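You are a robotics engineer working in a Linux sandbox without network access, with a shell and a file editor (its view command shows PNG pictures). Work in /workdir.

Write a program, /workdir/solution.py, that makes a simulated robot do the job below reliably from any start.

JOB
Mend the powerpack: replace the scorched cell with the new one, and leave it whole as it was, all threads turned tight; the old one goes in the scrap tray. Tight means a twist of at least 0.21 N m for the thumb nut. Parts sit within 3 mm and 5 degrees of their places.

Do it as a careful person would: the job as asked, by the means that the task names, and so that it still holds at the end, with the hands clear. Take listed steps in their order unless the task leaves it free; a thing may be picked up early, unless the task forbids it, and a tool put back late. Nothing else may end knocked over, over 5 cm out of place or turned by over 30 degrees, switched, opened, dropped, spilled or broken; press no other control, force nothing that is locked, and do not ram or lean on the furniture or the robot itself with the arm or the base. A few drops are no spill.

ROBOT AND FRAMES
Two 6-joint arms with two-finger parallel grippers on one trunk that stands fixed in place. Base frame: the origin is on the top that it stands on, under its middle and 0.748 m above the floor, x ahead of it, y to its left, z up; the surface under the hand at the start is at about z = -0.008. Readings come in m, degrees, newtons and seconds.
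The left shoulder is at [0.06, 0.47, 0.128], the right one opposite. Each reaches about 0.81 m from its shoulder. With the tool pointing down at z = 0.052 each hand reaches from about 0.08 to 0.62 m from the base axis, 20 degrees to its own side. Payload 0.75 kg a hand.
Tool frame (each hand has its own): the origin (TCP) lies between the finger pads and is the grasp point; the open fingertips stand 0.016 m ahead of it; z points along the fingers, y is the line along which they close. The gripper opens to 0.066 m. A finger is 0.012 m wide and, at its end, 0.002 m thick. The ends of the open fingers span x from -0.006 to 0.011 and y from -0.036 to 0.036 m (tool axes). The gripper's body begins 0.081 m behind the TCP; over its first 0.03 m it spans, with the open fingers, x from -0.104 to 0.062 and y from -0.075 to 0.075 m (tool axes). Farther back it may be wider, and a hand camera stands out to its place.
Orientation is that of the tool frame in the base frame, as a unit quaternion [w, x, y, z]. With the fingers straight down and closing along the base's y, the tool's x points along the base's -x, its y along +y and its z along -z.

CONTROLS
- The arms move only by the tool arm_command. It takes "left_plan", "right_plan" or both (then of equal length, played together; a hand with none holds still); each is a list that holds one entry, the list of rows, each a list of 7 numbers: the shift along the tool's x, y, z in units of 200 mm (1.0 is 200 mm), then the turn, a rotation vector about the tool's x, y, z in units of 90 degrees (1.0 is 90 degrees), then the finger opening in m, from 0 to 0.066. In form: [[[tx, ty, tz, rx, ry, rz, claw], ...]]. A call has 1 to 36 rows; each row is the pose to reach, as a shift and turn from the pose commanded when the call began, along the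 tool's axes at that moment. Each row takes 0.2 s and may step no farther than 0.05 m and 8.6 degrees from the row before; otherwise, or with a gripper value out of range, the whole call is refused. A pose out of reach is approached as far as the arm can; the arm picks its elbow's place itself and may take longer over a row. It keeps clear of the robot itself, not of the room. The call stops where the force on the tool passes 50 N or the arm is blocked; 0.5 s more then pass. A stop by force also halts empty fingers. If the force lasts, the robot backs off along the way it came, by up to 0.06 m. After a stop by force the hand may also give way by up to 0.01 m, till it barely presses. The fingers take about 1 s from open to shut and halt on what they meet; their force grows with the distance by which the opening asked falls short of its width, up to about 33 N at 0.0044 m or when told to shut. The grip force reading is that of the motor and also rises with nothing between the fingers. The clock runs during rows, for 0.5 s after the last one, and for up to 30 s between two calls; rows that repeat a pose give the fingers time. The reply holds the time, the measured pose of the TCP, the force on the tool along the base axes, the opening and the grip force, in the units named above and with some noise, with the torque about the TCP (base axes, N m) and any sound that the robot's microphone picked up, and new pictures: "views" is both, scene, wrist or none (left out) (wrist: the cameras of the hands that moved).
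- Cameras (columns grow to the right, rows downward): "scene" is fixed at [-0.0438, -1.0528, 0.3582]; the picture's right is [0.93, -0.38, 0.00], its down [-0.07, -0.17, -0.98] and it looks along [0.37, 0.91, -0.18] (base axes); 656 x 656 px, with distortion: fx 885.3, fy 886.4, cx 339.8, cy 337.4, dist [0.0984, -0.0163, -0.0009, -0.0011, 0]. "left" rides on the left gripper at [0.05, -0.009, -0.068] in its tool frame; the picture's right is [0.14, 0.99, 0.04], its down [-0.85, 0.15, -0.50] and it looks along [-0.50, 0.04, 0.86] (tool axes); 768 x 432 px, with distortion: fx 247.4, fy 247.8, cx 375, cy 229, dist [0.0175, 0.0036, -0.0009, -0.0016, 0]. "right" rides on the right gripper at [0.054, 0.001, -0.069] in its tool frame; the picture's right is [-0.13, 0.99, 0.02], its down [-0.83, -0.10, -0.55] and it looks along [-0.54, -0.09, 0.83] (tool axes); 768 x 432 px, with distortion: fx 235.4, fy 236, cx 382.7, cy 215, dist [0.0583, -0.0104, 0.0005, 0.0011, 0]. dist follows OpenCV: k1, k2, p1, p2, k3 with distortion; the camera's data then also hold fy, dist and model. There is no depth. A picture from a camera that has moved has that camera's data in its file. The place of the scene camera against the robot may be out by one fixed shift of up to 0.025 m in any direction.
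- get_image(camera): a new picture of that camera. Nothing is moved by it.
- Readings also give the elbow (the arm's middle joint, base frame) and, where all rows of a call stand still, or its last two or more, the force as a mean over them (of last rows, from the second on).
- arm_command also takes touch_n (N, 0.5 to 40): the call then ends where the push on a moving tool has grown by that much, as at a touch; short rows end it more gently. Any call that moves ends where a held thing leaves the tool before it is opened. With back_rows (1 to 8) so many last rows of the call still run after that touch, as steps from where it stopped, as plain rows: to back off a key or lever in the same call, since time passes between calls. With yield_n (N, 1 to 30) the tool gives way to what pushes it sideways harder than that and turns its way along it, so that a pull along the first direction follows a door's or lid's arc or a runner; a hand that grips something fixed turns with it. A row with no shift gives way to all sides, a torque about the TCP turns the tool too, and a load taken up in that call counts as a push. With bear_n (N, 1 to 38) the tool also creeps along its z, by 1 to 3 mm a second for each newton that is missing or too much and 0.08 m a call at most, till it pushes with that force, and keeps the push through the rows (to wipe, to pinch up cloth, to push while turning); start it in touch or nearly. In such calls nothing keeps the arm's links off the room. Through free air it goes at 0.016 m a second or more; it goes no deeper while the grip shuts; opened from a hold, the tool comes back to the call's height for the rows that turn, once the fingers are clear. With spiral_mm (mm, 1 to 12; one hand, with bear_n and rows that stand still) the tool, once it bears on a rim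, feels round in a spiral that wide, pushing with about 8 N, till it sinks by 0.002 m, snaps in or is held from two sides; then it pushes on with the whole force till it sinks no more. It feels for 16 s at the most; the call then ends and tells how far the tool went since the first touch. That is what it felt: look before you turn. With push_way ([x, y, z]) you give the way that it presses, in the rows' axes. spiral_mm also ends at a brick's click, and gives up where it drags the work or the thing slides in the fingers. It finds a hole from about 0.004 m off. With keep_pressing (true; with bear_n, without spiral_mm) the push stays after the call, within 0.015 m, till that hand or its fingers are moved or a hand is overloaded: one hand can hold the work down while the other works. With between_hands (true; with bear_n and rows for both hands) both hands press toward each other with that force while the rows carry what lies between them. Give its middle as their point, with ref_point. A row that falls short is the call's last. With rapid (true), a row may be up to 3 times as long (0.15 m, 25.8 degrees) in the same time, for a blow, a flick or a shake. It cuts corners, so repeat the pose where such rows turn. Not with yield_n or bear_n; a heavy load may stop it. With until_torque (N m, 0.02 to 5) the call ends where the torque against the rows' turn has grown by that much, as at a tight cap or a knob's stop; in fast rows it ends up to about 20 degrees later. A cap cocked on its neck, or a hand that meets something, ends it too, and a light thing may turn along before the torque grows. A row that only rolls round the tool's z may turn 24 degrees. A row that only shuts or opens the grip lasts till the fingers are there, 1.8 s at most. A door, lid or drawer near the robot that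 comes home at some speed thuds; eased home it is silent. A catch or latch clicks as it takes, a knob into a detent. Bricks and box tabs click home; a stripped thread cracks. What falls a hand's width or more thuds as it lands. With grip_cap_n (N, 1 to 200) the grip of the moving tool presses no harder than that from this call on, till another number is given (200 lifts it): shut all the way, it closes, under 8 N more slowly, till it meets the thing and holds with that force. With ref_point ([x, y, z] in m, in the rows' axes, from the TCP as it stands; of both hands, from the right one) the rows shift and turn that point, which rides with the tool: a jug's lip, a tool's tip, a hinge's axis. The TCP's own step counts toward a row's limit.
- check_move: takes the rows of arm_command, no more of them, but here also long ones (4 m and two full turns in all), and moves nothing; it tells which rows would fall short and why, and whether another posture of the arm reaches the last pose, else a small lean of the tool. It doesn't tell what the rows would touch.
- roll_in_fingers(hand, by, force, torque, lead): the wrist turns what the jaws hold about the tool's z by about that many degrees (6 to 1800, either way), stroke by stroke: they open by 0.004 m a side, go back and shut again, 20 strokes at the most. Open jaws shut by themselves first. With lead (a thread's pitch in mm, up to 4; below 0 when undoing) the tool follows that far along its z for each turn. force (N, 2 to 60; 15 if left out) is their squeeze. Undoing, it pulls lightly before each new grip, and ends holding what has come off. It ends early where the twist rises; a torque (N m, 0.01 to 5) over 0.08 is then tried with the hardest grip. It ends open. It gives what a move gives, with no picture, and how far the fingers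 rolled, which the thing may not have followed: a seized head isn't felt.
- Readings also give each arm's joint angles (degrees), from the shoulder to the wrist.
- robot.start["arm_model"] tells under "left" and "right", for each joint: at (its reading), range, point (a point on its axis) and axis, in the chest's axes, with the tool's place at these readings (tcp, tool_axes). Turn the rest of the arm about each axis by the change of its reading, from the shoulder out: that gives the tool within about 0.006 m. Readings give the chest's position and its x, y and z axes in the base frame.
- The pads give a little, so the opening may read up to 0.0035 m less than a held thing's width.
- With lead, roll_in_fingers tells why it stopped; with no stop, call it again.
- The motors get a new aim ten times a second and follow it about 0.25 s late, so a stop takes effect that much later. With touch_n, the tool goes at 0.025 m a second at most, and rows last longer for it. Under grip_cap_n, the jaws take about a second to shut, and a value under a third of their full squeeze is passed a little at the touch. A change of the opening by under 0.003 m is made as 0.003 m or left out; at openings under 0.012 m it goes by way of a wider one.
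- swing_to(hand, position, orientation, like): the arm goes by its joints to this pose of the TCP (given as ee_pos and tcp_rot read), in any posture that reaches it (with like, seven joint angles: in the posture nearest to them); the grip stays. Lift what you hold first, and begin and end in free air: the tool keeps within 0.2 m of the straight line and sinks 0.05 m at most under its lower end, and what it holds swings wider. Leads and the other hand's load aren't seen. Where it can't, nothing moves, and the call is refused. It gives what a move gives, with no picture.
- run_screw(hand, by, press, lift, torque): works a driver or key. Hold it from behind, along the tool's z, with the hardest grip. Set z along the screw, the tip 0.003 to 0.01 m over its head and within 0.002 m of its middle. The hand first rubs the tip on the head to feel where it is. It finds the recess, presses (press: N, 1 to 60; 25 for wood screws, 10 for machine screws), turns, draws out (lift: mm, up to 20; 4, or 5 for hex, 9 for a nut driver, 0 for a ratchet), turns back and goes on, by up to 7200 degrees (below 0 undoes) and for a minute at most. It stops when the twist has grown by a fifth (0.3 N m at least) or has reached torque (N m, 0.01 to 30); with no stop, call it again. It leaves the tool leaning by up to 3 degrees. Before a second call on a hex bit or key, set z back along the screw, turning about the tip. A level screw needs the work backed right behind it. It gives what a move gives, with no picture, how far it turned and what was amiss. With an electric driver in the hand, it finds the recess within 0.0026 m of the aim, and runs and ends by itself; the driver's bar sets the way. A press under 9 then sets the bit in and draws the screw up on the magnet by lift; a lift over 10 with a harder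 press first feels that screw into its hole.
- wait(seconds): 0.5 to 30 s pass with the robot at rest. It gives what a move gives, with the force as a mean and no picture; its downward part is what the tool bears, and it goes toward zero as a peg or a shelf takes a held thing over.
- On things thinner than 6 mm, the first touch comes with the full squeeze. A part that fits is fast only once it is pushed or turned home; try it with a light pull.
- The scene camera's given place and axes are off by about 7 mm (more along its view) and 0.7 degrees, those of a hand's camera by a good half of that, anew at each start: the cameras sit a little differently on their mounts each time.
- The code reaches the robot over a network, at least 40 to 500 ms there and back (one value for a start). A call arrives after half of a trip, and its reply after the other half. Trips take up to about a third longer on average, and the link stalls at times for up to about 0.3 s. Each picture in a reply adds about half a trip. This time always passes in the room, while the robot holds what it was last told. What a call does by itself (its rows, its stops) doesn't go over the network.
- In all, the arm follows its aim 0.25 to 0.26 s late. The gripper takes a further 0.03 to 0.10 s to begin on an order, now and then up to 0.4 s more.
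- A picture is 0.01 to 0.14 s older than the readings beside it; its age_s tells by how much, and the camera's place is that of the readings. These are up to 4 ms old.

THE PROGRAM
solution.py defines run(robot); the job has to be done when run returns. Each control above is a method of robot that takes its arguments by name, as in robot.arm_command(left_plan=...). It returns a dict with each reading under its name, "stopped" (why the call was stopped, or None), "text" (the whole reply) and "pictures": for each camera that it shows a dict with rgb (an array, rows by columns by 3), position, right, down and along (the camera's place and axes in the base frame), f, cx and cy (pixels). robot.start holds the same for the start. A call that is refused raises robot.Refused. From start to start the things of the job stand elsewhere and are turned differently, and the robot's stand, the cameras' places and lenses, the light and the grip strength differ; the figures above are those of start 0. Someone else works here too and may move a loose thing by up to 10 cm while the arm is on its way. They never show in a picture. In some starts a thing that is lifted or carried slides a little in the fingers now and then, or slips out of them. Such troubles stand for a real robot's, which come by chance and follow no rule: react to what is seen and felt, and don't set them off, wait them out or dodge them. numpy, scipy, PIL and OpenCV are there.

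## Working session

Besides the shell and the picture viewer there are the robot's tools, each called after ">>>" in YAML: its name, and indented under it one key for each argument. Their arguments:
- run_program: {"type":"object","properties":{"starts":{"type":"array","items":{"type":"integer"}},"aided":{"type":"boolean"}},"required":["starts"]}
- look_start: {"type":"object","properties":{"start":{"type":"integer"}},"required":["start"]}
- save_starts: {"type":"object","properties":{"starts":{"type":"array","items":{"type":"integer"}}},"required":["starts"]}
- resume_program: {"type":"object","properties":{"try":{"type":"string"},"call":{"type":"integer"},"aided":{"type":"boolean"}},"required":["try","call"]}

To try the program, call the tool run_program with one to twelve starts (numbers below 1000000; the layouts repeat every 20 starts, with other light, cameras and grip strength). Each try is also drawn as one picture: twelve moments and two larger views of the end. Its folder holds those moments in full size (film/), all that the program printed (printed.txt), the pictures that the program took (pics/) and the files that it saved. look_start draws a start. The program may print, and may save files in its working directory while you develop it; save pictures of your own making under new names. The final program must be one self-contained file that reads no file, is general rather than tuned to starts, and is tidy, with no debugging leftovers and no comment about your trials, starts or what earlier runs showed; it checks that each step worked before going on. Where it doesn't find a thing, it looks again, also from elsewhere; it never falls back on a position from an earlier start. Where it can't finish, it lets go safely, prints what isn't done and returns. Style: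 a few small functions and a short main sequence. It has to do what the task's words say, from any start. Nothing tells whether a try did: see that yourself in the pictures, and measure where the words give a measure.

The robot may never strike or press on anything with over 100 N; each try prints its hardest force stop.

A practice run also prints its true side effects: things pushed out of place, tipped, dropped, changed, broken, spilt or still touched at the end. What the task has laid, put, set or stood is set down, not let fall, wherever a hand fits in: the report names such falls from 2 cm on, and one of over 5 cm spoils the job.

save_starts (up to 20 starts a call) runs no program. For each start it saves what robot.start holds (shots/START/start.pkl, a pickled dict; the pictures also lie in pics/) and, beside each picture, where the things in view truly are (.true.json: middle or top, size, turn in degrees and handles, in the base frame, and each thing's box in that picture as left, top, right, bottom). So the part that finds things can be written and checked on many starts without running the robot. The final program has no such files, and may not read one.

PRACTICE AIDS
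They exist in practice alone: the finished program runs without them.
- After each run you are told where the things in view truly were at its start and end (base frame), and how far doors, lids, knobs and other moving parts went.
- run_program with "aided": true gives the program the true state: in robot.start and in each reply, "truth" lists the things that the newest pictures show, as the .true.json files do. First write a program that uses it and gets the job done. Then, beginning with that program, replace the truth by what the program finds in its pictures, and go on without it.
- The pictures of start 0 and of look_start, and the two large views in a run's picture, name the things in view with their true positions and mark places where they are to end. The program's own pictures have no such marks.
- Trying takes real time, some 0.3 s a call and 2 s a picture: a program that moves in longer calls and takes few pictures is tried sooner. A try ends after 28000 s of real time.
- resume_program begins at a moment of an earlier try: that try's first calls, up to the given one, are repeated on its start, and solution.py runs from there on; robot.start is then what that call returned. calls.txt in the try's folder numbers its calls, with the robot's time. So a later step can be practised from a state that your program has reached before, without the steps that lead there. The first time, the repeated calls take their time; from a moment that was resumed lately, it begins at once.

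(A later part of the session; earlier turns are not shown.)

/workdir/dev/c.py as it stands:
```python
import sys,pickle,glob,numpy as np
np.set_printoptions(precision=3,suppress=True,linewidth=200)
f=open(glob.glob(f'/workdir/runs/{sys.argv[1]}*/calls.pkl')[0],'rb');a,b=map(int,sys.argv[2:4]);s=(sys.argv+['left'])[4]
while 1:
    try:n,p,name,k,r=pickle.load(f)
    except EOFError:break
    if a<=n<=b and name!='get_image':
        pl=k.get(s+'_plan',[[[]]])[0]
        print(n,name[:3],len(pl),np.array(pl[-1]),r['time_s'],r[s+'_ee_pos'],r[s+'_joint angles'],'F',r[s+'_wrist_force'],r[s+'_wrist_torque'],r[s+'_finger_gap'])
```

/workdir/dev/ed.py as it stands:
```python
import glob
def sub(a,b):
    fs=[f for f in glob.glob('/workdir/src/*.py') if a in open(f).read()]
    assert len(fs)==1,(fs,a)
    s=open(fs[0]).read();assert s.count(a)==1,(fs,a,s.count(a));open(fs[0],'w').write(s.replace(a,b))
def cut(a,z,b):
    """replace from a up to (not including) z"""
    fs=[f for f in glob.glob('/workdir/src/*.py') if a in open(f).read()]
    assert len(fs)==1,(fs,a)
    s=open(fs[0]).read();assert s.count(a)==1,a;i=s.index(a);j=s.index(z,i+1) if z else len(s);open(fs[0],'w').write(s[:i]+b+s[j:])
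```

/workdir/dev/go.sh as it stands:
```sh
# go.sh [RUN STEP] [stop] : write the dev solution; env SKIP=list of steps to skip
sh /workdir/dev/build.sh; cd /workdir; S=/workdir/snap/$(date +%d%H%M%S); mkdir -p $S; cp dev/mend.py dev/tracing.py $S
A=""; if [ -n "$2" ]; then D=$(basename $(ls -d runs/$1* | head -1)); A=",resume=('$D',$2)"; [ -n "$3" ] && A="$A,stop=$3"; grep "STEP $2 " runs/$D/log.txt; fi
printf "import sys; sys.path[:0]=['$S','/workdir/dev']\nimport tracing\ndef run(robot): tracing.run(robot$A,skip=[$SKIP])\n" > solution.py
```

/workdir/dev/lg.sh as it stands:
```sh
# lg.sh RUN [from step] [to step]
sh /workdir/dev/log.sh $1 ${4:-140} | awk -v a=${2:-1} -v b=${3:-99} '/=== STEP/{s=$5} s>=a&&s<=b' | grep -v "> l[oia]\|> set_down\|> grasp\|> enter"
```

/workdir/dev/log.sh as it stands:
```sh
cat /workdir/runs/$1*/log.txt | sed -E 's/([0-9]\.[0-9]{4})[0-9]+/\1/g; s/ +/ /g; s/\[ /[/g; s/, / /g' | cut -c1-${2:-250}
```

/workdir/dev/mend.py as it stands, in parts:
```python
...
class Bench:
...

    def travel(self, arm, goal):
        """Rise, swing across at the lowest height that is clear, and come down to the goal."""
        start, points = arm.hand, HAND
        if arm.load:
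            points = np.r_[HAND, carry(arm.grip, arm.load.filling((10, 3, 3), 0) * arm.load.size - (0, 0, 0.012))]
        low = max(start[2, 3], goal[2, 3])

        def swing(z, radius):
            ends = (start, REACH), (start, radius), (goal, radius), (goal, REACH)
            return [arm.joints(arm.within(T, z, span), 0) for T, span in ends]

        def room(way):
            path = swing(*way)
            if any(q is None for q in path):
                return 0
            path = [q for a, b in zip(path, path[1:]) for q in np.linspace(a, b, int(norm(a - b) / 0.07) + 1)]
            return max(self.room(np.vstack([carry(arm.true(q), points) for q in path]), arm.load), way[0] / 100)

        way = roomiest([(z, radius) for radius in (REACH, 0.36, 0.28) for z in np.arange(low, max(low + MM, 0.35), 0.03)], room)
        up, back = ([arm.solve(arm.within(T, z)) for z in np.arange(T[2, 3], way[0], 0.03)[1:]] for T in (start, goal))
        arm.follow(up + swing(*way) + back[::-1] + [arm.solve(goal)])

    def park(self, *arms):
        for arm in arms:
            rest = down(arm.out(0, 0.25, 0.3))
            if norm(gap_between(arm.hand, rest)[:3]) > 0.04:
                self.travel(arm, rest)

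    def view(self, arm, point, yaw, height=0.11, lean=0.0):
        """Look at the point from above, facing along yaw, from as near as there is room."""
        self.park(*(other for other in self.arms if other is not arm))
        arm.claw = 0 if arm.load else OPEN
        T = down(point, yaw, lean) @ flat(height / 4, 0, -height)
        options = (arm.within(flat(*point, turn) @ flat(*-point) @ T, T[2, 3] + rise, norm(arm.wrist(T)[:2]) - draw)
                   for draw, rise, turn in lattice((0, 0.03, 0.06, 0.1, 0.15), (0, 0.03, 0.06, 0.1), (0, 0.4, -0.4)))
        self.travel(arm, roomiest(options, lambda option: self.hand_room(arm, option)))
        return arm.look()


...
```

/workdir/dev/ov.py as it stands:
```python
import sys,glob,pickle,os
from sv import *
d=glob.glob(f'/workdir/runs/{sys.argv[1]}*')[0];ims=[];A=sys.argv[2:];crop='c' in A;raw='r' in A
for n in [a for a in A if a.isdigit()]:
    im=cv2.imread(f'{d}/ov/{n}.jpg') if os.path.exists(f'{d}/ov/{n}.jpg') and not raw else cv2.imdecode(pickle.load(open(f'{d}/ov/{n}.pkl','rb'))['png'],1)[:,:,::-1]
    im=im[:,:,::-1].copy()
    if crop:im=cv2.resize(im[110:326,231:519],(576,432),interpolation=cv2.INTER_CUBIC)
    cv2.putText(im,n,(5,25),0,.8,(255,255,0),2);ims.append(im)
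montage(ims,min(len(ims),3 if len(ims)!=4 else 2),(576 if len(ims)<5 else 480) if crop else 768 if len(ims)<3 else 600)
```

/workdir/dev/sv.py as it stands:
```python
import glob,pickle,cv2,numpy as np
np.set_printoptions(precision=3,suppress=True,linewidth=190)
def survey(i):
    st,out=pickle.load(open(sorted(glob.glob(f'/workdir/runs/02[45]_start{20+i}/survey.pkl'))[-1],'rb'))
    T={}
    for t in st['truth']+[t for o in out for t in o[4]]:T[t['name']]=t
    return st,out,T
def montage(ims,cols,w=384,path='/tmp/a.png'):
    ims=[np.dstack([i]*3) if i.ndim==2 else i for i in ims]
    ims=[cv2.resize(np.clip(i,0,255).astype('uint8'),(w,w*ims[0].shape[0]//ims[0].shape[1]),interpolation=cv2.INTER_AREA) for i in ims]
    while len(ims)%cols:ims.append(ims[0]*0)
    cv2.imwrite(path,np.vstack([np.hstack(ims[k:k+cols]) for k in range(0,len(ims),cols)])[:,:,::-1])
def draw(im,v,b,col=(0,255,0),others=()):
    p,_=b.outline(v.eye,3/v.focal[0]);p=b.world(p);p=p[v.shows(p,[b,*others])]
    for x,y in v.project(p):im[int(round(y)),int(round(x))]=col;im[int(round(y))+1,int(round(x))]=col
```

```bash
cd /workdir/dev; cat ../runs/042*/printed.txt; sh lg.sh 042 0 99 150 | grep -v "stroke\|settle\|adjust" | head -150
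```

```text
scrap old cell: out of reach
scrap old cell: out of reach
scrap old cell: out of reach
scrap old cell: out of reach
scrap old cell: out of reach
clear hands: stopped in row 7 (left hand): the force on the tool passed its limit at 50 N (the readings are from after the stop) (hand on the other arm); the commanded pose is now the measured one
Not done: scrap old cell, fit new cell, put on bar, put on pad, put on board, put on hood, put on handle, put on nut, put on nut, put pack back
[0 p0] === STEP 0 survey t0 cpu0
[25 p10] place_camera [50.6 -0.9 -70.2] given [54.8 0.2 -68.1]
[46 p20] place_camera [47. -6.6 -73.1] given [45.5 -7. -68. ]
[46 p20] calibrate [-0. 0.2 0.5 2.8 -0.8 4. ] [0. -0. 0.2 -0.3 -0.1 0. ] [0.1 0.1 -0. ] s1.004 [360.2 66.7 -1.9 0. 0. 34.7] err[-2.8 -4.3 -1.9] tilt0 
[46 p20] calibrate [-0. 0.5 0.1 3.1 -0.6 3.4] [0. 0. 0. -0. 0. 0.] [0.1 0.1 -0. ] s1.005 [356.8 64.2 -0.5 0. 0. 34.2] err[-6.2 -6.8 -0.5] tilt0 [1.009
[64 p29] calibrate [0. 0.2 -0. 3.1 -0.6 3.6] [-0. 0. 0.1 -0.2 0.1 0.2] [0.1 0.2 -0. ] s1.011 [358.3 63.4 -0.6 0. 0. 34.2] err[-4.7 -7.6 -0.6] tilt0 [1
[64 p29] calibrate [-1.2 -0.7 0.3 4.1 -0.1 -6.5] [-6.4 -5.9 0.4 -0.4 0. -0. ] [0. -0.2 -0. ] s1.011 [358.3 63.4 -0.6 0. 0. 34.2] err[-4.7 -7.6 -0.6] t
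[64 p29] calibrate [-1.7 -0.1 -0.3 4.1 -0.3 -6.9] [-11.4 -9.2 0.6 -0.2 -0.1 0. ] [-0.1 -0.1 -0. ] s1.011 [358.3 63.4 -0.6 0. 0. 34.2] err[-4.7 -7.6 -0
[64 p29] discover tray [396.5 -165.5 -0.6 0. 0. 58.6]
[64 p29] discover cell [194.3 46.3 -0.6 0. 0. -71.2]
[64 p29] === STEP 1 bring_pack_into_reach t153 cpu42
[67 p30] match pack 0.84 c0.89 d [0.9 -0.4 0.2 0. -0.2 -0.2] err[-3.7 -7.4 -0.4] tilt0
[69 p31] match pack 0.66 c0.61 d [0.6 0.5 -0.3 0.1 -0.5 0.1] err[-3.9 -7.1 -0.8] tilt0
[73 p31] dip [-0.5 -0.6 0.2 -0.1 -0.1 -0.1] lag-0.22
[74 p31] set_claw gap 0.0232
[75 p31] slide [8. 7.4 -6.5 1.5 -0. -0.1] lag-3.10
[76 p31] dip [7.8 6.7 0.2 1.4 -0.2 -0.2] lag-0.54
[79 p32] match pack 0.79 c0.88 d [12.3 -4.7 -0.1 -0.2 -0.2 -2.7] err[-4.1 -7.7 -0.7] tilt0
[79 p32] === STEP 2 take_off nut t223 cpu47
[79 p32] spot [360. 515. -0.6 0. 0. 0. ]
[81 p33] match pack 0.82 c0.89 d [0.8 -0.3 -0.2 -0.2 -0.4 -0. ] err[-4.2 -7.4 -0.8] tilt0
[84 p34] match nut 0.88 c1.00 d [-1. 0.1 3.7 -0.1 -0.1 1. ] err[-2.8 -8. 2.1] tilt0
[88 p34] dip [0.3 -0.7 -2.1 0.4 0.5 -0. ] lag-0.33
[89 p34] set_claw gap 0.026
[111 p34] slide [0.9 0.2 0.5 -0. 0. 0.1] lag-2.18
[112 p35] match nut 0.46 c1.00 d [0.8 -0. -0. 0.2 0.2 -0.1] err[-2.1 -9.2 0.8] tilt0
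[112 p35] check_load x-0.9 z8.1 pitch0.2
[115 p36] match nut 0.47 c1.00 d [0.4 0. -0.6 0. 0.1 -0.1] err[3.3 -7.6 3.7] tilt8
[115 p36] check_load x-1.3 z8.7 pitch0.2
[117 p36] dip [-0.7 -1.4 0.7 -0.2 0.1 -0.1] lag1.63
[118 p36] === STEP 3 take_off nut t366 cpu49
[118 p36] spot [300. 515. -0.6 0. 0. 0. ]
[120 p37] match pack 0.83 c0.86 d [0.3 -1.1 -0.4 -0.5 -0. 0.3] err[-3. -8.2 -1.1] tilt0
[123 p38] match nut 0.82 c1.00 d [-0.4 0. 1. 0.1 -0. 21.6] err[-5.6 -7.3 0.2] tilt0
[127 p38] dip [-0.2 0.6 -2.6 0.3 -0.1 -0.2] lag-0.35
[128 p38] set_claw gap 0.026
[150 p38] slide [0.8 -0.5 2.1 -0.1 -0.2 0. ] lag-0.68
[151 p39] match nut 0.66 c1.00 d [1.4 -0. 0.1 0.2 1.1 -0.1] err[-5.6 -8.1 1.4] tilt1
[151 p39] check_load x-1.7 z9.2 pitch-0.3
[153 p40] match nut 0.67 c1.00 d [0.4 0. -0.5 0. -0.2 -0.1] err[4. -6.4 4.4] tilt10
[153 p40] check_load x-2.1 z9.7 pitch-0.1
[155 p40] dip [1. 0.1 1.1 0.1 -0.2 0.1] lag1.76
[156 p40] === STEP 4 take_off handle t514 cpu52
[156 p40] spot [500. 515. -0.6 0. 0. 0. ]
[158 p41] match pack 0.81 c0.78 d [-0.4 0.8 -0.2 -0.5 0.1 -0.9] err[-4. -8.6 -0.8] tilt0
[160 p42] match handle 0.72 c0.87 d [-0.8 0.1 0.1 0.1 -0.3 0.2] err[-4.3 -8.5 0.5] tilt0
[164 p42] dip [0.7 -1. -1. -0.2 0.2 0. ] lag-0.26
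[165 p42] set_claw gap 0.0232
[166 p42] slide [0.6 -0.7 -1.2 0. 0.1 -0.1] lag-2.51
[167 p43] match handle 0.72 c0.87 d [0.1 0.1 -0. -0.1 -0.2 -0.1] err[-4.8 -8.8 0. ] tilt0
[167 p43] check_load x2.5 z7.0 pitch0.4
[169 p44] match handle 0.69 c0.87 d [-0. 0.1 0. -0.1 -0.1 -0.1] err[3.2 -9.5 8.5] tilt5
[169 p44] check_load x2.6 z6.9 pitch0.5
[171 p44] dip [0.4 1.9 -0.6 0.1 -0.1 -0.2] lag1.08
[172 p44] === STEP 5 take_off hood t556 cpu53
[172 p44] spot [360. 440. -0.6 0. 0. 0. ]
[174 p45] match pack 0.92 c1.00 d [-0.4 -0.3 -0.1 0.1 0.3 -0. ] err[-4.8 -8.4 -0.7] tilt0
[176 p46] match hood 0.97 c0.48 d [-0.7 0.3 0.2 -0. 0.2 0.1] err[-4.9 -8.4 -0.4] tilt0
[180 p46] dip [-0.2 0.4 -1.4 -0. 0.3 0.1] lag-0.42
[181 p46] set_claw gap 0.056
[182 p46] slide [0.4 -0.2 -0.8 0. 0.2 -0. ] lag-0.46
[183 p47] match hood 0.89 c1.00 d [-0.1 0. -0. -0.1 0.2 -0.1] err[-4.4 -6.9 0.5] tilt0
[183 p47] check_load x3.2 z6.6 pitch-0.0
[185 p48] match hood 0.94 c1.00 d [-0.8 0. 0.1 -0.1 -0.1 -0.2] err[8.1 -8.4 15.5] tilt8
[185 p48] check_load x4.1 z6.5 pitch0.1
[187 p48] dip [2. -0.8 0.5 0. 0.1 -0.1] lag0.88
[188 p48] === STEP 6 take_off board t600 cpu55
[188 p48] spot [360. 305. -0.6 0. 0. 0. ]
[190 p49] match pack 0.73 c0.62 d [-0.9 0.7 -0.6 0.3 0.2 -0.2] err[-5.3 -8.3 -1.2] tilt0
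[192 p50] match board 0.81 c0.70 d [-0.2 0.1 -0.2 0.1 0. 0.1] err[-4.7 -8.3 -0.5] tilt0
[195 p50] dip [0.7 1.1 -0.2 -0.1 0.3 0.2] lag-0.22
[196 p50] set_claw gap 0.0392
[197 p50] slide [0.4 -0.2 -0.5 -0.2 -0. -0.1] lag-2.27
[198 p51] match board 0.74 c0.64 d [0. 0.1 0.3 0.2 -0. -0.2] err[-4.3 -7.6 0.1] tilt0
[198 p51] check_load x4.3 z7.4 pitch0.2
[200 p52] match board 0.78 c0.50 d [-0.2 0.2 -2.9 0.1 -0.3 0.1] err[-0.1 -8.8 11.1] tilt7
[200 p52] check_load x4.5 z10.4 pitch0.5
[202 p52] dip [1. -0.1 -0.8 0.2 0.4 0.1] lag1.04
[203 p52] === STEP 7 take_off pad t641 cpu58
[203 p52] spot [220. 260. -0.6 0. 0. -30. ]
[205 p53] match pack 0.93 c1.00 d [-0.4 0.2 0.2 0.1 0.4 -0.1] err[-4.9 -8.4 -0.4] tilt0
[207 p54] match pad 0.97 c1.00 d [-0.8 0. 0.2 0.1 0.1 -0.1] err[-4.7 -8.5 0.6] tilt0
[211 p54] dip [0.4 0.6 -2. -0. 0.4 -0.1] lag-0.47
[212 p54] set_claw gap 0.035
[213 p54] slide [0.7 -0.1 -0.2 -0. 0.1 -0.3] lag-2.43
[214 p55] match pad 0.94 c1.00 d [0. 0.1 -0.3 -0. 0. 0. ] err[-4.2 -7.5 -0.2] tilt0
[214 p55] check_load x3.7 z6.2 pitch0.2
[216 p56] match pad 0.95 c1.00 d [0. 0.1 0. -0.1 -0. -0. ] err[-2.2 -6.7 15.9] tilt9
[216 p56] check_load x3.7 z6.2 pitch0.2
[218 p56] dip [0.5 -0.7 1.1 -0.3 -0.2 -0.1] lag1.64
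[219 p56] === STEP 8 take_off bar t684 cpu60
[219 p56] spot [60. 230. -0.6 0. 0. 0. ]
[221 p57] match pack 0.91 c1.00 d [-0.9 0.4 0.3 0.1 0.3 -0.2] err[-5.1 -8.4 -0.3] tilt0
[223 p58] match bar 0.95 c1.00 d [-0.4 0.1 0. 0. 0.3 -0. ] err[-4.8 -8.2 0.5] tilt0
[227 p58] dip [0. -0.4 -0.4 -0.2 0. -0. ] lag-0.21
[228 p58] set_claw gap 0.0353
[229 p58] slide [0.7 -0.8 0.1 0.1 0.2 0. ] lag-2.72
[230 p59] match bar 0.95 c1.00 d [0. 0.1 -0.5 0.1 0.1 0.1] err[-4. -8.1 -0.2] tilt0
[230 p59] check_load x2.6 z8.0 pitch0.1
[232 p60] match bar 0.97 c1.00 d [0. 0.2 -0.2 0.2 -0.1 0.1] err[-3.6 -4.7 5.3] tilt9
[232 p60] check_load x2.6 z8.2 pitch0.2
[234 p60] dip [0.2 -1.6 1.9 -0.7 0.2 -0.2] lag1.87
[235 p60] === STEP 9 scrap_old_cell t728 cpu63
[237 p61] match pack 0.69 c1.00 d [-0.5 0.5 -0.2 0.2 0.1 0.4] err[-5.3 -8.1 -0.8] tilt0
[240 p62] find_scorched (np.float64(12.5) 10)
[240 p62] spot [200. 170. -0.6 0. 0. -60. ]
[243 p63] match pack 0.69 c1.00 d [-0.3 0.1 -0.6 0.1 0.1 -0. ] err[-5. -8.4 -1.2] tilt0
[245 p64] match old cell 0.66 c0.68 d [-0.5 0.2 1. 0.1 -0. -0.7] err[-4.9 -8.5 -0.1] tilt0
[250 p64] dip [-0.2 0.8 -0.8 0. 0.3 -0.1] lag-0.40
[251 p64] set_claw gap 0.0168
[252 p64] slide [0.8 -0.9 -0.9 -0.2 0.1 -0.1] lag-1.94
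[253 p65] match old cell 0.56 c0.86 d [0.5 -0.1 -0.2 -0.5 0. 0. ] err[-3.8 -7.7 0.2] tilt1
[253 p65] check_load x3.3 z7.4 pitch0.1
[255 p66] match old cell 0.59 c0.85 d [0.1 -0.4 -0.2 -0.7 0.1 0. ] err[-1.3 -10.2 2.1] tilt7
[255 p66] check_load x3.1 z7.6 pitch0.0
[257 p66] dip [0.1 -0.9 0.9 -0.4 -0. -0. ] lag1.36
[260 p67] match old cell 0.71 c0.79 d [-0.3 0.2 0.3 -0.1 -0.1 -3.1] err[-2.8 -6.9 -0.3] tilt0
[261 p67] arm_command right hand out of reach approached as far as the arm can: row 28 (row 28: the arm would meet the other arm; short by 0.008 m and
[262 p67] TROUBLE in grasp out of reach
[265 p68] match old cell 0.71 c0.84 d [-0.2 0.1 0.2 -0. 0. 7.6] err[-2.9 -6.9 -0.4] tilt0
[266 p68] arm_command right hand out of reach approached as far as the arm can: row 26 (row 26: the arm would meet the other arm; short by 0.01 m and 
[267 p68] TROUBLE in grasp out of reach
[270 p69] match old cell 0.72 c0.85 d [-0. -0.1 -0.2 0. 0.1 1.2] err[-2.7 -6.9 -0.8] tilt0
[271 p69] arm_command right hand out of reach approached as far as the arm can: row 26 (row 26: the arm would meet the other arm; short by 0.016 m and
[272 p69] TROUBLE in grasp out of reach
[275 p70] match old cell 0.69 c0.80 d [0.2 0.5 0.4 0.1 0.1 -0.3] err[-3.2 -6.7 -0.2] tilt0
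[276 p70] arm_command right hand out of reach approached as far as the arm can: row 26 (row 26: the arm would meet the other arm; short by 0.01 m and 
[277 p70] TROUBLE in grasp out of reach
[280 p71] match old cell 0.69 c0.79 d [-0.6 -0. 0.3 0.1 0.1 3.8] err[-3.1 -7.1 -0.3] tilt0
[281 p71] arm_command right hand out of reach approached as far as the arm can: row 27 (row 27: the arm would meet the other arm; short by 0.032 m and
[282 p71] TROUBLE in grasp out of reach
[282 p71] === STEP 10 clear_hands t881 cpu67
[283 p71] arm_command STOP stopped in row 7 (left hand): the force on the tool passed its limit at 50 N (the readings are from after the stop) (hand o
[286 p71] END t896 cpu67
```

```bash
cd /workdir/dev; sh lg.sh 042 2 3 150 | grep "stroke" | head -30; python - <<'E'
from ed import *
sub('''    def travel(self, arm, goal):
        """Rise, swing across''','''    def travel(self, arm, goal):
        self.park(*(other for other in self.arms if other is not arm))
        self.swing(arm, goal)

    def swing(self, arm, goal):
        """Rise, swing across''')
sub('''        def swing(z, radius):''','''        def across(z, radius):''')
sub('path = swing(*way)','path = across(*way)')
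sub('up + swing(*way)','up + across(*way)')
sub('self.travel(arm, rest)','self.swing(arm, rest)')
sub('''        self.park(*(other for other in self.arms if other is not arm))
        arm.claw = 0 if''','''        arm.claw = 0 if''')
E
sh go.sh 042 9
```

```text
[91 p34] stroke 22 tq 0.04 free 22 [369.5 169.8 135.9 -164.3] gap 0.026 lag[-1.1 0.2]
[92 p34] stroke 315 tq 0.06 free 303 [369.1 170.5 136.6 116.6] gap 0.026 lag[-1.8 0.5]
[94 p34] stroke 315 tq 0.04 free 618 [369.1 169.7 137.6 116.4] gap 0.026 lag[-1.8 0.6]
[96 p34] stroke 315 tq 0.01 free 933 [369.8 168.6 139.3 116.6] gap 0.0262 lag[-1.1 0.4]
[98 p34] stroke 315 tq 0.01 free 1248 [369.4 169.1 140.2 116.6] gap 0.0262 lag[-1.3 0.4]
[100 p34] stroke 315 tq 0.01 free 1563 [369.2 169.1 140.8 116.6] gap 0.0263 lag[-1.3 0.3]
[102 p34] stroke 315 tq 0.01 free 1878 [369.4 169.1 141.1 116.8] gap 0.0262 lag[-1.4 0.2]
[104 p34] stroke 315 tq 0.04 free 2193 [369.3 168.5 141.6 116.6] gap 0.0265 lag[-1.8 0.2]
[106 p34] stroke 315 tq 0.01 free 2508 [369.5 168.6 142.6 116.6] gap 0.0265 lag[-1.8 0.3]
[108 p34] stroke 315 tq 0.05 free 2823 [369.2 169. 143.4 116.4] gap 0.0266 lag[-1.7 0.6]
[110 p34] stroke 315 tq 0.02 free 3138 [369.3 168.9 143.7 116.6] gap 0.0266 lag[-1.2 0.4]
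[130 p38] stroke 22 tq 0.07 free 22 [282.2 14.3 135.1 -163.8] gap 0.026 lag[-1.3 0.2]
[131 p38] stroke 315 tq 0.06 free 283 [283. 15.9 135.9 96.8] gap 0.026 lag[-2.1 0.5]
[133 p38] stroke 315 tq 0.0 free 598 [283.1 13.8 138.3 96.7] gap 0.026 lag[-0.8 0.4]
[135 p38] stroke 315 tq 0.01 free 913 [282.9 14. 138.1 96.8] gap 0.026 lag[-1.6 0.3]
[137 p38] stroke 315 tq 0.03 free 1228 [282.9 13.9 138.9 96.7] gap 0.026 lag[-1.7 0.5]
[139 p38] stroke 315 tq 0.06 free 1543 [282.8 13.9 140.6 96.7] gap 0.0262 lag[-1.2 0.5]
[141 p38] stroke 315 tq 0.04 free 1858 [282.8 12.9 141.6 96.7] gap 0.0262 lag[-0.9 0.4]
[143 p38] stroke 315 tq 0.05 free 2173 [282.4 13.2 142.5 96.4] gap 0.0262 lag[-1.1 0.6]
[145 p38] stroke 315 tq 0.01 free 2488 [282.2 13.2 142.2 96.5] gap 0.0262 lag[-2.1 0.4]
[147 p38] stroke 315 tq 0.01 free 2803 [282.5 13.4 143.4 96.6] gap 0.0262 lag[-2.2 0.4]
[149 p38] stroke 315 tq 0.01 free 3118 [282.5 13. 144.7 96.7] gap 0.0262 lag[-0.5 0.4]
[235 p60]  === STEP 9 scrap_old_cell t728 cpu63
```

>>> resume_program:
  try: "042_start49"
  call: 235
  aided: true

```text
start 49: the program ran to its end; ended at 964 s after 77 calls; force stops 0; side effects: none; picture: runs/043_start49/film.png
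truly, at the start (base frame, m): powerpack base middle [0.363, 0.071, 0.065], turned -145.0 degrees; cell middle [0.201, 0.047, 0.032], turned 156.0 degrees; pack hood middle [0.363, 0.071, 0.06], turned -145.0 degrees; carrying handle middle [0.363, 0.071, 0.127], turned -145.0 degrees; thumb nut middle [0.436, 0.122, 0.128], turned 170.0 degrees; thumb nut middle [0.291, 0.02, 0.126], turned -145.0 degrees; pack scrap top [0.404, -0.156, 0.004], turned -121.0 degrees; scrap tray middle [0.404, -0.156, 0.015], turned -121.0 degrees; mug middle [0.043, -0.214, 0.047], turned -131.0 degrees; leaflet middle [0.604, 0.111, 0.141], turned -87.0 degrees
truly, at the end (base frame, m): powerpack base middle [0.33, 0.101, 0.065], turned -118.0 degrees; cell middle [0.36, 0.156, 0.043], turned -118.0 degrees; cell middle [0.348, 0.134, 0.043], turned -118.0 degrees; cell middle [0.16, 0.072, 0.009], turned -121.0 degrees; cell middle [0.324, 0.089, 0.043], turned -118.0 degrees; cell middle [0.312, 0.067, 0.043], turned -118.0 degrees; cell middle [0.3, 0.045, 0.043], turned -118.0 degrees; contact bar middle [0.064, 0.233, 0.004], turned -179.0 degrees; spacer pad middle [0.222, 0.266, 0.005], turned 151.0 degrees; charging board middle [0.362, 0.313, 0.006], turned -179.0 degrees; pack hood middle [0.361, 0.447, 0.05], turned -179.0 degrees; scorched cell middle [0.219, 0.041, 0.009], turned -43.0 degrees; pack scrap top [0.404, -0.156, 0.004], turned -121.0 degrees; scrap tray middle [0.404, -0.156, 0.015], turned -121.0 degrees
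scrap old cell: the old cell does not come to rest where it should
scrap old cell: stopped in row 12 (right hand): the held thing left the tool; the commanded pose is now the measured one
scrap old cell: the old cell is not to be seen
scrap old cell: the old cell is not to be seen
scrap old cell: the old cell is not to be seen
Not done: scrap old cell, fit new cell, put on bar, put on pad, put on board, put on hood, put on handle, put on nut, put on nut, put pack back
```

```bash
cd /workdir/dev; cat ../runs/043*/printed.txt; sh lg.sh 043 0 99 150 | grep -v "stroke\|settle\|adjust" | head -190
```

```text
scrap old cell: the old cell does not come to rest where it should
scrap old cell: stopped in row 12 (right hand): the held thing left the tool; the commanded pose is now the measured one
scrap old cell: the old cell is not to be seen
scrap old cell: the old cell is not to be seen
scrap old cell: the old cell is not to be seen
Not done: scrap old cell, fit new cell, put on bar, put on pad, put on board, put on hood, put on handle, put on nut, put on nut, put pack back
[235 p60] === STEP 9 scrap_old_cell t0 cpu1
[237 p61] match pack 0.69 c1.00 d [-0.4 0.6 -0.2 0.1 0.1 0.3] err[-5.3 -7.9 -0.8] tilt0
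[240 p62] find_scorched (np.float64(12.5) 10)
[240 p62] spot [200. 170. -0.6 0. 0. -60. ]
[243 p63] match pack 0.69 c1.00 d [-0.4 0.2 -0.4 0.2 0. 0.1] err[-5.3 -8.2 -1. ] tilt0
[245 p64] match old cell 0.67 c0.67 d [-0.1 -0.1 1. 0.1 -0. -0.9] err[-4.8 -8.4 0.1] tilt0
[250 p64] dip [0.2 -0.1 -2.2 -0.2 0.3 0. ] lag-0.38
[251 p64] set_claw gap 0.0168
[252 p64] slide [1.1 -0.8 -0.5 -0. 0.1 -0. ] lag-2.18
[253 p65] match old cell 0.66 c0.87 d [-0.4 0. 0. -0.1 0.1 0. ] err[-4.1 -8.5 0.8] tilt0
[253 p65] check_load x3.3 z5.8 pitch0.2
[255 p66] match old cell 0.65 c0.84 d [0.4 0. -0.5 -0.1 -0. 0. ] err[-1.8 -10.2 2.5] tilt7
[255 p66] check_load x2.9 z6.3 pitch0.2
[257 p66] dip [1.2 -1.9 1.1 -0.1 -0. -0. ] lag1.06
[260 p67] match old cell 0.69 c0.79 d [-0.3 -0.3 0.2 -0.1 -0. -0.4] err[-3.2 -6. -0.4] tilt0
[263 p68] match old cell 0.75 c0.95 d [-1.4 -0.1 1.3 0.1 -0.3 -4.7] err[-3.3 -7.2 1. ] tilt0
[270 p68] dip [-0.1 -0.7 -4.4 -0.5 0.1 0.1] lag-0.48
[271 p68] set_claw gap 0.0167
[273 p69] match old cell 0.42 c0.67 d [0.3 0.1 -1. 0.1 0.9 -0. ] err[-2.9 -6.3 16.3] tilt2
[273 p69] check_load x2.9 z10.2 pitch-24.7
[275 p70] match tray 0.78 c0.89 d [4.2 -0.4 1.7 -0. 0.4 0. ] 
[277 p71] match old cell 0.51 c0.86 d [-0.1 0.1 -6.8 0.1 0.5 0. ] err[-3.7 -7.5 12.2] tilt5
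[277 p71] check_load x5.6 z16.5 pitch-25.2
[279 p71] dip [-0.1 2.6 12.1 1.2 -1.1 0. ] lag2.43
[279 p71] TROUBLE in set_down the old cell does not come to rest where it should
[281 p72] match old cell 0.54 c0.78 d [-0.9 -0.2 1.8 -0.1 0.6 0. ] err[-4.5 -7.2 12.5] tilt2
[281 p72] check_load x5.1 z14.8 pitch-25.7
[281 p72] spot [120. 5. -0.6 0. 0. 100. ]
[282 p72] arm_command STOP stopped in row 12 (right hand): the held thing left the tool; the commanded pose is now the measured one
[283 p72] TROUBLE in lay stopped in row 12 (right hand): the held thing left the tool; the commanded pose is now the measured one
[286 p73] match old cell 0.00 c0.04 d [0. 0. 0. 0. 0. 0.] err[-20.8 -52.9 3.4] tilt90
[288 p74] match old cell 0.00 c0.01 d [0. 0. 0. 0. 0. 0.] err[-20.8 -52.9 3.4] tilt90
[290 p75] match old cell 0.00 c0.00 d [0. 0. 0. 0. 0. 0.] err[-20.8 -52.9 3.4] tilt90
[293 p76] match old cell 0.00 c0.00 d [0. 0. 0. 0. 0. 0.] err[-20.8 -52.9 3.4] tilt90
[293 p76] TROUBLE in locate the old cell is not to be seen
[295 p77] match old cell 0.00 c0.07 d [0. 0. 0. 0. 0. 0.] err[-20.8 -52.9 3.4] tilt90
[297 p78] match old cell 0.00 c0.00 d [0. 0. 0. 0. 0. 0.] err[-20.8 -52.9 3.4] tilt90
[299 p79] match old cell 0.00 c0.00 d [0. 0. 0. 0. 0. 0.] err[-20.8 -52.9 3.4] tilt90
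[302 p80] match old cell 0.00 c0.00 d [0. 0. 0. 0. 0. 0.] err[-20.8 -52.9 3.4] tilt90
[302 p80] TROUBLE in locate the old cell is not to be seen
[304 p81] match old cell 0.00 c0.06 d [0. 0. 0. 0. 0. 0.] err[-20.8 -52.9 3.4] tilt90
[306 p82] match old cell 0.00 c0.01 d [0. 0. 0. 0. 0. 0.] err[-20.8 -52.9 3.4] tilt90
[308 p83] match old cell 0.00 c0.00 d [0. 0. 0. 0. 0. 0.] err[-20.8 -52.9 3.4] tilt90
[311 p84] match old cell 0.00 c0.00 d [0. 0. 0. 0. 0. 0.] err[-20.8 -52.9 3.4] tilt90
[311 p84] TROUBLE in locate the old cell is not to be seen
[311 p84] === STEP 10 clear_hands t956 cpu8
[312 p84] END t963 cpu8
```

```bash
cd /workdir/dev; python ov.py 043 68 69 70 71 72 73; python c.py 043 270 283 right | cut -c1-220
```

```text
270 arm 4 [ 0.023  0.001  0.039  0.     0.009 -0.     0.04 ] 836.8 [0.2043, 0.1738, 0.0539] [78.0, 54.9, 0.0, 38.0, -2.5, 63.2, 3.0] F [-4.9, -21.7, -1.9] [0.29, -0.05, 0.03] 0.04
271 arm 3 [-0.04  -0.002 -0.074 -0.    -0.015  0.     0.   ] 838.6 [0.2046, 0.1749, 0.0593] [78.0, 55.0, 0.0, 36.8, -2.5, 64.3, 3.0] F [-4.0, -19.7, 0.3] [0.25, -0.08, 0.02] 0.0167
272 arm 7 [-0.134 -0.006 -0.256 -0.002 -0.052  0.002  0.   ] 841.0 [0.2052, 0.1767, 0.0984] [78.1, 51.8, 0.0, 36.4, -2.6, 64.9, 3.0] F [5.5, 21.6, -0.1] [-0.3, 0.11, 0.0] 0.0167
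274 arm 28 [ 1.315 -1.335 -0.701  0.146  0.347  0.397  0.   ] 848.1 [0.3871, -0.1759, 0.1264] [43.8, 18.0, 0.0, 85.3, -4.2, 77.3, 6.9] F [1.9, 2.4, 4.5] [-0.19, 0.25, 0.02] 0.0167
276 arm 14 [-0.165  0.072  0.099 -0.041 -0.339  0.028  0.   ] 852.6 [0.4067, -0.1489, 0.1057] [44.6, 8.9, 0.0, 108.3, -8.1, 32.9, 13.8] F [1.4, 0.5, 4.3] [-0.25, 0.24, -0.02] 0.0167
278 arm 3 [0.023 0.    0.013 0.001 0.013 0.002 0.   ] 854.6 [0.4041, -0.1488, 0.1011] [44.7, 9.2, 0.0, 108.6, -7.5, 32.9, 13.7] F [1.1, 2.0, 3.9] [0.09, -0.14, 0.05] 0.0167
279 arm 18 [ 0.118 -0.004  0.167  0.007  0.055 -0.004  0.   ] 859.1 [0.4027, -0.1484, 0.0815] [45.0, 11.8, 0.0, 108.3, -7.7, 33.0, 14.1] F [-8.8, -7.4, 20.6] [-0.08, 0.2, -0.02] 0.0167
280 arm 6 [-0.157  0.    -0.285 -0.012 -0.087  0.006  0.   ] 861.1 [0.4033, -0.1486, 0.1044] [45.0, 8.9, 0.0, 108.4, -8.0, 33.5, 14.1] F [5.6, 6.9, -4.4] [0.07, 0.02, -0.03] 0.0167
282 arm 19 [ 0.617  1.478 -0.254 -0.337  0.021 -0.596  0.   ] 865.4 [0.2019, -0.0093, 0.1349] [71.0, 9.0, 0.0, 101.4, 6.8, 41.3, -15.7] F [-2.3, -4.0, -2.6] [0.28, -0.15, -0.06] 0.0
283 swi 1 [] 866.5 [0.202, -0.0094, 0.1344] [71.0, 9.1, 0.0, 101.4, 6.8, 41.3, -15.8] F [-0.1, 0.9, 3.5] [0.14, -0.05, 0.02] 0.0
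```

View /tmp/a.png

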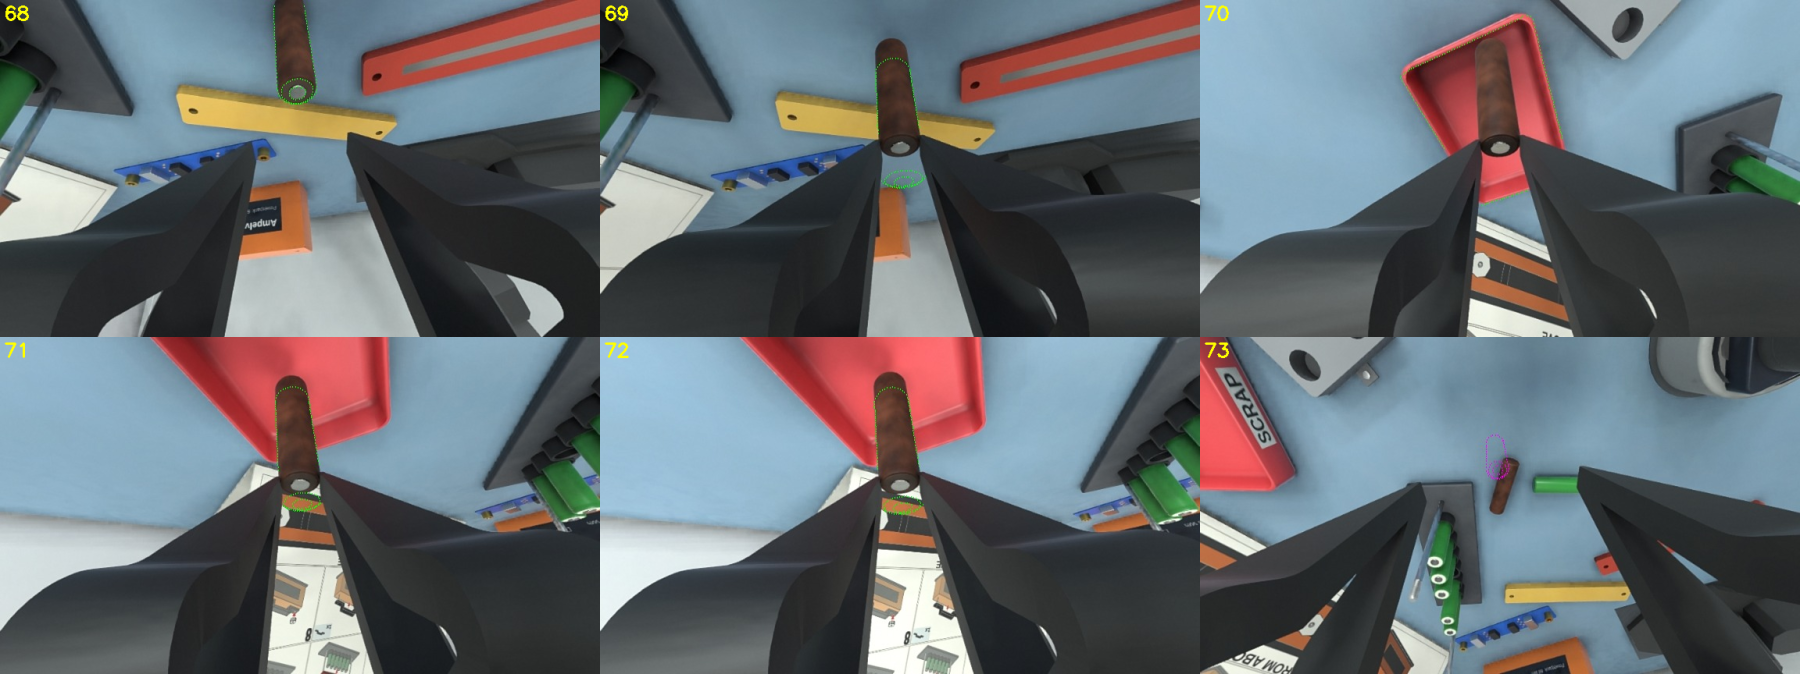

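```bash
cd /workdir/dev; for r in 032 035 037; do echo == $r; sh log.sh $r 170 | awk '/STEP/{print} /> lift/{h=1} /> set_down|stroke|twist_home/{h=0} /> enter/{print "   enter"} h&&/match/&&!/match pack|match tray/{print}' | cut -c1-110; done
```

```text
== 032
[0 p0] === STEP 0 survey t0 cpu0
[64 p29] === STEP 1 bring_pack_into_reach t144 cpu40
[66 p30] === STEP 2 take_off nut t175 cpu41
[100 p33] match nut 0.62 c1.00 d [2.2 -0.1 -1.8 -0.3 -1.1 -0.5] err[-13.1 -3.2 0.3] tilt1
[103 p34] match nut 0.58 c1.00 d [0.6 0.1 -0.7 -0.2 -0.9 -0.3] err[-4.2 -5. 1.8] tilt6
[106 p34] === STEP 3 take_off nut t315 cpu43
[138 p37] match nut 0.56 c1.00 d [1.8 0. -0.8 -0.1 -2. 0.3] err[-10.9 -3.4 0.2] tilt1
[140 p38] match nut 0.57 c1.00 d [0.4 0.1 -0.4 -0.1 -0.7 -0.2] err[-4.6 -3.3 2.4] tilt8
[143 p38] === STEP 4 take_off handle t453 cpu46
[155 p41] match handle 0.62 c0.87 d [-1.8 -1.1 2.7 0.2 1.3 0.2] err[-12. -2.3 2.5] tilt0
[157 p42] match handle 0.53 c0.87 d [0.4 -0. -3.6 0.3 0.1 0.1] err[-6.8 -6.4 19.3] tilt9
[160 p42] === STEP 5 take_off hood t498 cpu48
[173 p45] match hood 0.86 c1.00 d [-1.1 -1.3 0.5 -0.7 -0.1 -0.2] err[-11.9 -4.5 0.2] tilt0
[175 p46] match hood 0.92 c1.00 d [1. 0.7 -2.6 0.4 0.5 0.3] err[-1.7 -7. 13.5] tilt7
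[178 p46] === STEP 6 take_off board t548 cpu50
[190 p49] match board 0.74 c0.50 d [0.1 0.2 -0.2 -0.1 -0.3 -0.1] err[-12. -5.4 -0.1] tilt0
[192 p50] match board 0.71 c0.52 d [-0. 0.1 -0.1 -0.1 0. -0.1] err[-10.8 -4.2 6.3] tilt9
[195 p50] === STEP 7 take_off pad t594 cpu53
[206 p53] match pad 0.84 c1.00 d [0.2 -0.1 -0.5 -0.1 -0.1 0. ] err[-12. -5.9 -0.5] tilt0
[208 p54] match pad 0.83 c1.00 d [-0.9 -0. 0.6 -0.1 -0.2 -0. ] err[-12.4 -4.3 5.3] tilt7
[211 p54] === STEP 8 take_off bar t638 cpu56
[222 p57] match bar 0.87 c1.00 d [0.4 0.2 -0.9 -0.1 -0.1 -0. ] err[-12.2 -5.6 0. ] tilt0
[224 p58] match bar 0.88 c1.00 d [-0.7 0. 0.2 -0. -0. -0. ] err[-14.3 -4. 9. ] tilt5
[227 p58] === STEP 9 scrap_old_cell t679 cpu60
[242 p63] match old cell 0.63 c0.87 d [1.5 0.1 -1. 1. -0.6 0.2] err[-11.4 -6.2 -1.2] tilt1
[244 p64] match old cell 0.71 c0.89 d [-0.5 0.2 0.4 0.2 0.2 0.1] err[-13.8 -7.3 -0.3] tilt4
[259 p67] match old cell 0.75 c1.00 d [0.1 0.5 0.8 0.1 1.1 -0.4] err[-10.9 -6. 2.9] tilt5
[263 p69] match old cell 0.76 c1.00 d [-0. 0.1 -0. 0.1 -0. -0.4] err[-7.7 -6.2 3.2] tilt7
[268 p70] === STEP 10 fit_new_cell t786 cpu68
[279 p73] match cell 0.67 c0.95 d [-1.2 -0.5 -1. -0.9 3.3 -0.1] err[-3.8 -6.6 2.1] tilt12
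[281 p74] match cell 0.78 c0.97 d [0.1 0.2 -0.5 -0.5 0.7 -0.1] err[-8.9 -3.3 1.8] tilt8
[300 p78] match cell 0.56 c0.68 d [-0.5 0. 1.6 -0.2 2.6 0.4] err[-11.5 -8.7 -4.5] tilt6
[302 p79] match cell 0.65 c0.67 d [0.3 0.5 -1.3 0.4 1.1 -0.3] err[-12.4 -9.2 -7.2] tilt3
   enter
[311 p80] match cell 0.57 c0.32 d [-0.6 -0.4 -0.1 -0.3 0.6 -0.1] err[-13.7 -8.2 -7. ] tilt3
[315 p81] match cell 0.59 c0.67 d [1.2 0.3 0.5 0.4 0.1 0.1] err[-12.5 -10.8 -7.5] tilt2
[317 p82] match cell 0.65 c0.67 d [-2.4 -0. 0.5 -0. 1.7 0.1] err[1.8 -4.7 -5.7] tilt9
[333 p86] match cell 0.68 c0.67 d [0.8 -0. -2.7 -0.1 1.8 -0.1] err[-1.1 -4.7 -3.2] tilt6
[336 p87] match cell 0.70 c0.67 d [0.1 0.7 -0.2 0.5 0. 0.2] err[-11.8 -8.3 -4.3] tilt2
   enter
[345 p88] match cell 0.43 c0.33 d [-0.8 -0.1 -0.1 -0.2 1.6 0.3] err[-13. -7.2 -4.6] tilt2
[349 p89] match cell 0.58 c0.71 d [0.1 -0.7 -0.1 -0.3 1.9 0.1] err[-12.5 -10. -6.9] tilt1
[351 p90] match cell 0.68 c0.72 d [-3.4 0.1 0.8 -0. 2.4 0.3] err[-0.6 -4.3 -4.5] tilt7
[371 p94] match cell 0.67 c0.67 d [0.4 1.2 -1.7 -1. 2. 0. ] err[-1.8 -6.1 -3.3] tilt6
[373 p95] match cell 0.72 c0.67 d [-0.2 0.7 0.1 0.6 0.1 0.2] err[-11.6 -7. -3.4] tilt2
   enter
[384 p96] match cell 0.43 c0.36 d [-0.7 0.2 -0.1 0.1 1.6 -0. ] err[-12.5 -6.3 -3.8] tilt2
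[388 p97] match cell 0.47 c0.71 d [0.7 -0.7 0.4 -0.3 2.8 0.3] err[-12.9 -9.5 -6.2] tilt3
[390 p98] match cell 0.67 c0.74 d [-4.7 0.1 1.2 -0. 3.3 0.2] err[-0.8 -4.3 -4.7] tilt6
[412 p102] match cell 0.72 c0.67 d [0.5 0.8 -1.7 -0.7 1.9 0.3] err[-1.9 -5.5 -2.6] tilt6
[415 p103] match cell 0.67 c0.67 d [-0. 0.7 -0.2 0.6 0.1 0.1] err[-11.3 -7.9 -3.4] tilt2
   enter
[424 p104] match cell 0.43 c0.31 d [-1.6 0.2 -0.9 0.2 1.6 0.1] err[-12.2 -5.9 -4.8] tilt1
[427 p104] === STEP 11 put_on bar t1215 cpu82
== 035
[427 p104] === STEP 11 put_on bar t0 cpu0
[456 p112] match bar 0.86 c1.00 d [0.3 0.2 -0.5 -0.2 -0.2 0. ] err[-13.6 -3. 11.4] tilt6
[458 p113] match bar 0.87 c0.96 d [0. 0. -0.3 0.2 -0. 0. ] err[-14.3 -4.4 9.1] tilt5
[472 p116] match bar 0.86 c1.00 d [2.1 0.2 -1.1 0.4 -0.1 -0. ] err[-13.5 -5.4 9. ] tilt5
[474 p117] match bar 0.87 c1.00 d [0.3 -0. -0.1 -0.3 0.1 -0.1] err[-12.1 -7.1 -0.3] tilt0
   enter
[481 p118] match bar 0.89 c1.00 d [-0.4 0. 0.1 -0. 0.7 -0. ] err[-12.6 -6.5 2.2] tilt1
[484 p118] === STEP 12 put_on pad t1346 cpu9
[498 p122] match pad 0.83 c1.00 d [1.4 -0.7 -0.8 -0.1 -0.1 0. ] err[-11.3 -3.7 4.4] tilt7
[500 p123] match pad 0.84 c1.00 d [-0.5 -0. -0.5 -0.4 -0.1 0. ] err[-11.6 -4.5 -0.4] tilt0
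   enter
[509 p124] match pad 0.88 c1.00 d [-0.4 -0. 0.1 -0.1 1.5 -0.1] err[-11.7 -5.2 3.4] tilt2
[512 p124] === STEP 13 put_on board t1413 cpu11
[530 p128] match board 0.71 c0.43 d [-0.6 -2.7 0. -0.3 -0.4 -0. ] err[-11. -4.4 6.9] tilt9
[532 p129] match board 0.74 c0.50 d [-0. -0.1 -0. 0.1 -0.1 0.1] err[-11.1 -5.6 -0.4] tilt0
   enter
[542 p130] match board 0.74 c0.50 d [0.2 -0. 0.3 -0.4 0.6 0.1] err[-11.9 -4.8 2.3] tilt2
[545 p130] === STEP 14 put_on hood t1500 cpu14
[560 p134] match hood 0.91 c1.00 d [0. -0.1 -0.2 0. 0.5 0.1] err[-2.3 -6.8 14.4] tilt7
[562 p135] match hood 0.86 c1.00 d [-0.4 -0.7 -0. -0.5 -0.4 -0.1] err[-12.4 -5.1 1. ] tilt1
   enter
[571 p136] match hood 0.87 c0.48 d [-0.2 0.6 -0. 0.3 -0. 0.1] err[-12.1 -4. 1.5] tilt1
[574 p136] === STEP 15 put_on handle t1570 cpu16
[591 p140] match handle 0.65 c0.87 d [3.3 2.1 -0.2 -0.6 0.7 -0. ] err[-1.6 -5.9 14.3] tilt8
[593 p141] match handle 0.65 c0.87 d [0.9 -0. -0.2 -0.1 0.1 -0. ] err[-12.5 -10.7 -0.2] tilt0
   enter
[598 p142] match handle 0.63 c0.87 d [0.4 -0.4 1.3 -0.6 0.4 0.4] err[-12.8 -11.4 -1.7] tilt1
[603 p143] match handle 0.63 c0.90 d [-3. 0.3 1. 0.5 -0.1 -0.4] err[-12.5 -8.3 -1.4] tilt0
[608 p144] match handle 0.64 c0.87 d [-0.3 0.1 0.4 0.1 0.4 -0.2] err[-12.8 -7.4 -1.5] tilt0
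[613 p145] match handle 0.63 c0.87 d [2.5 0. 0.4 0. 0.1 -0.1] err[-12.9 -10.3 -1. ] tilt0
[616 p145] === STEP 16 put_on nut t1686 cpu19
[634 p149] match nut 0.56 c1.00 d [1.1 -1. -1.3 -0.1 -1.4 -0.4] err[-5.5 -4.6 3.4] tilt9
[637 p150] match nut 0.69 c1.00 d [-0.2 -0. 0.1 0. 0.2 0.4] err[-10.3 -4.9 0.1] tilt2
   enter
[642 p151] match nut 0.77 c1.00 d [0.3 0. 0.1 0. -1.5 -0.3] err[-10.3 -4.1 1.1] tilt1
== 037
[78 p32] === STEP 2 take_off nut t0 cpu0
[114 p35] match nut 0.51 c1.00 d [-0.5 0.1 0.3 0.2 -0.8 -0.2] err[11. 6. 1.7] tilt1
[116 p36] match nut 0.52 c0.71 d [0.4 0.1 -0.6 0. -0.4 -0.1] err[0.4 10.5 1.9] tilt7
[119 p36] === STEP 3 take_off nut t336 cpu3
[157 p39] match nut 0.50 c1.00 d [-0.6 0.1 0.1 0.1 -0.6 -0. ] err[7.2 5.2 2.5] tilt1
[159 p40] match nut 0.58 c0.71 d [0.6 0.2 -0.9 0.1 -0.1 0. ] err[1.1 9.5 3.1] tilt8
[162 p40] === STEP 16 put_on nut t480 cpu5
[179 p44] match nut 0.59 c0.67 d [0.9 0.2 -1.7 0.1 -0.9 -0. ] err[0.9 9.3 3.4] tilt9
[181 p45] match nut 0.49 c1.00 d [-0.4 0.1 0.7 0.2 0. -0. ] err[7.2 5.9 2.3] tilt1
   enter
[187 p46] match nut 0.54 c1.00 d [0. 0.1 0. 0.2 -0.2 -0. ] err[7. 5.3 1.3] tilt0
[256 p48] === STEP 17 put_on nut t702 cpu10
[275 p53] match nut 0.62 c0.74 d [0.1 0.2 -1.7 0.1 -1. -0.1] err[1.1 11. 1.8] tilt7
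[277 p54] match nut 0.63 c1.00 d [-0.2 0.2 0.5 0.1 0. -0. ] err[10.3 3.6 1.4] tilt2
   enter
[281 p55] match nut 0.67 c1.00 d [-0.3 0.1 0.6 0.1 -0.2 -0. ] err[10.6 3.4 1.3] tilt0
[345 p57] === STEP 18 put_pack_back t915 cpu17
[362 p61] === STEP 19 clear_hands t960 cpu22
```

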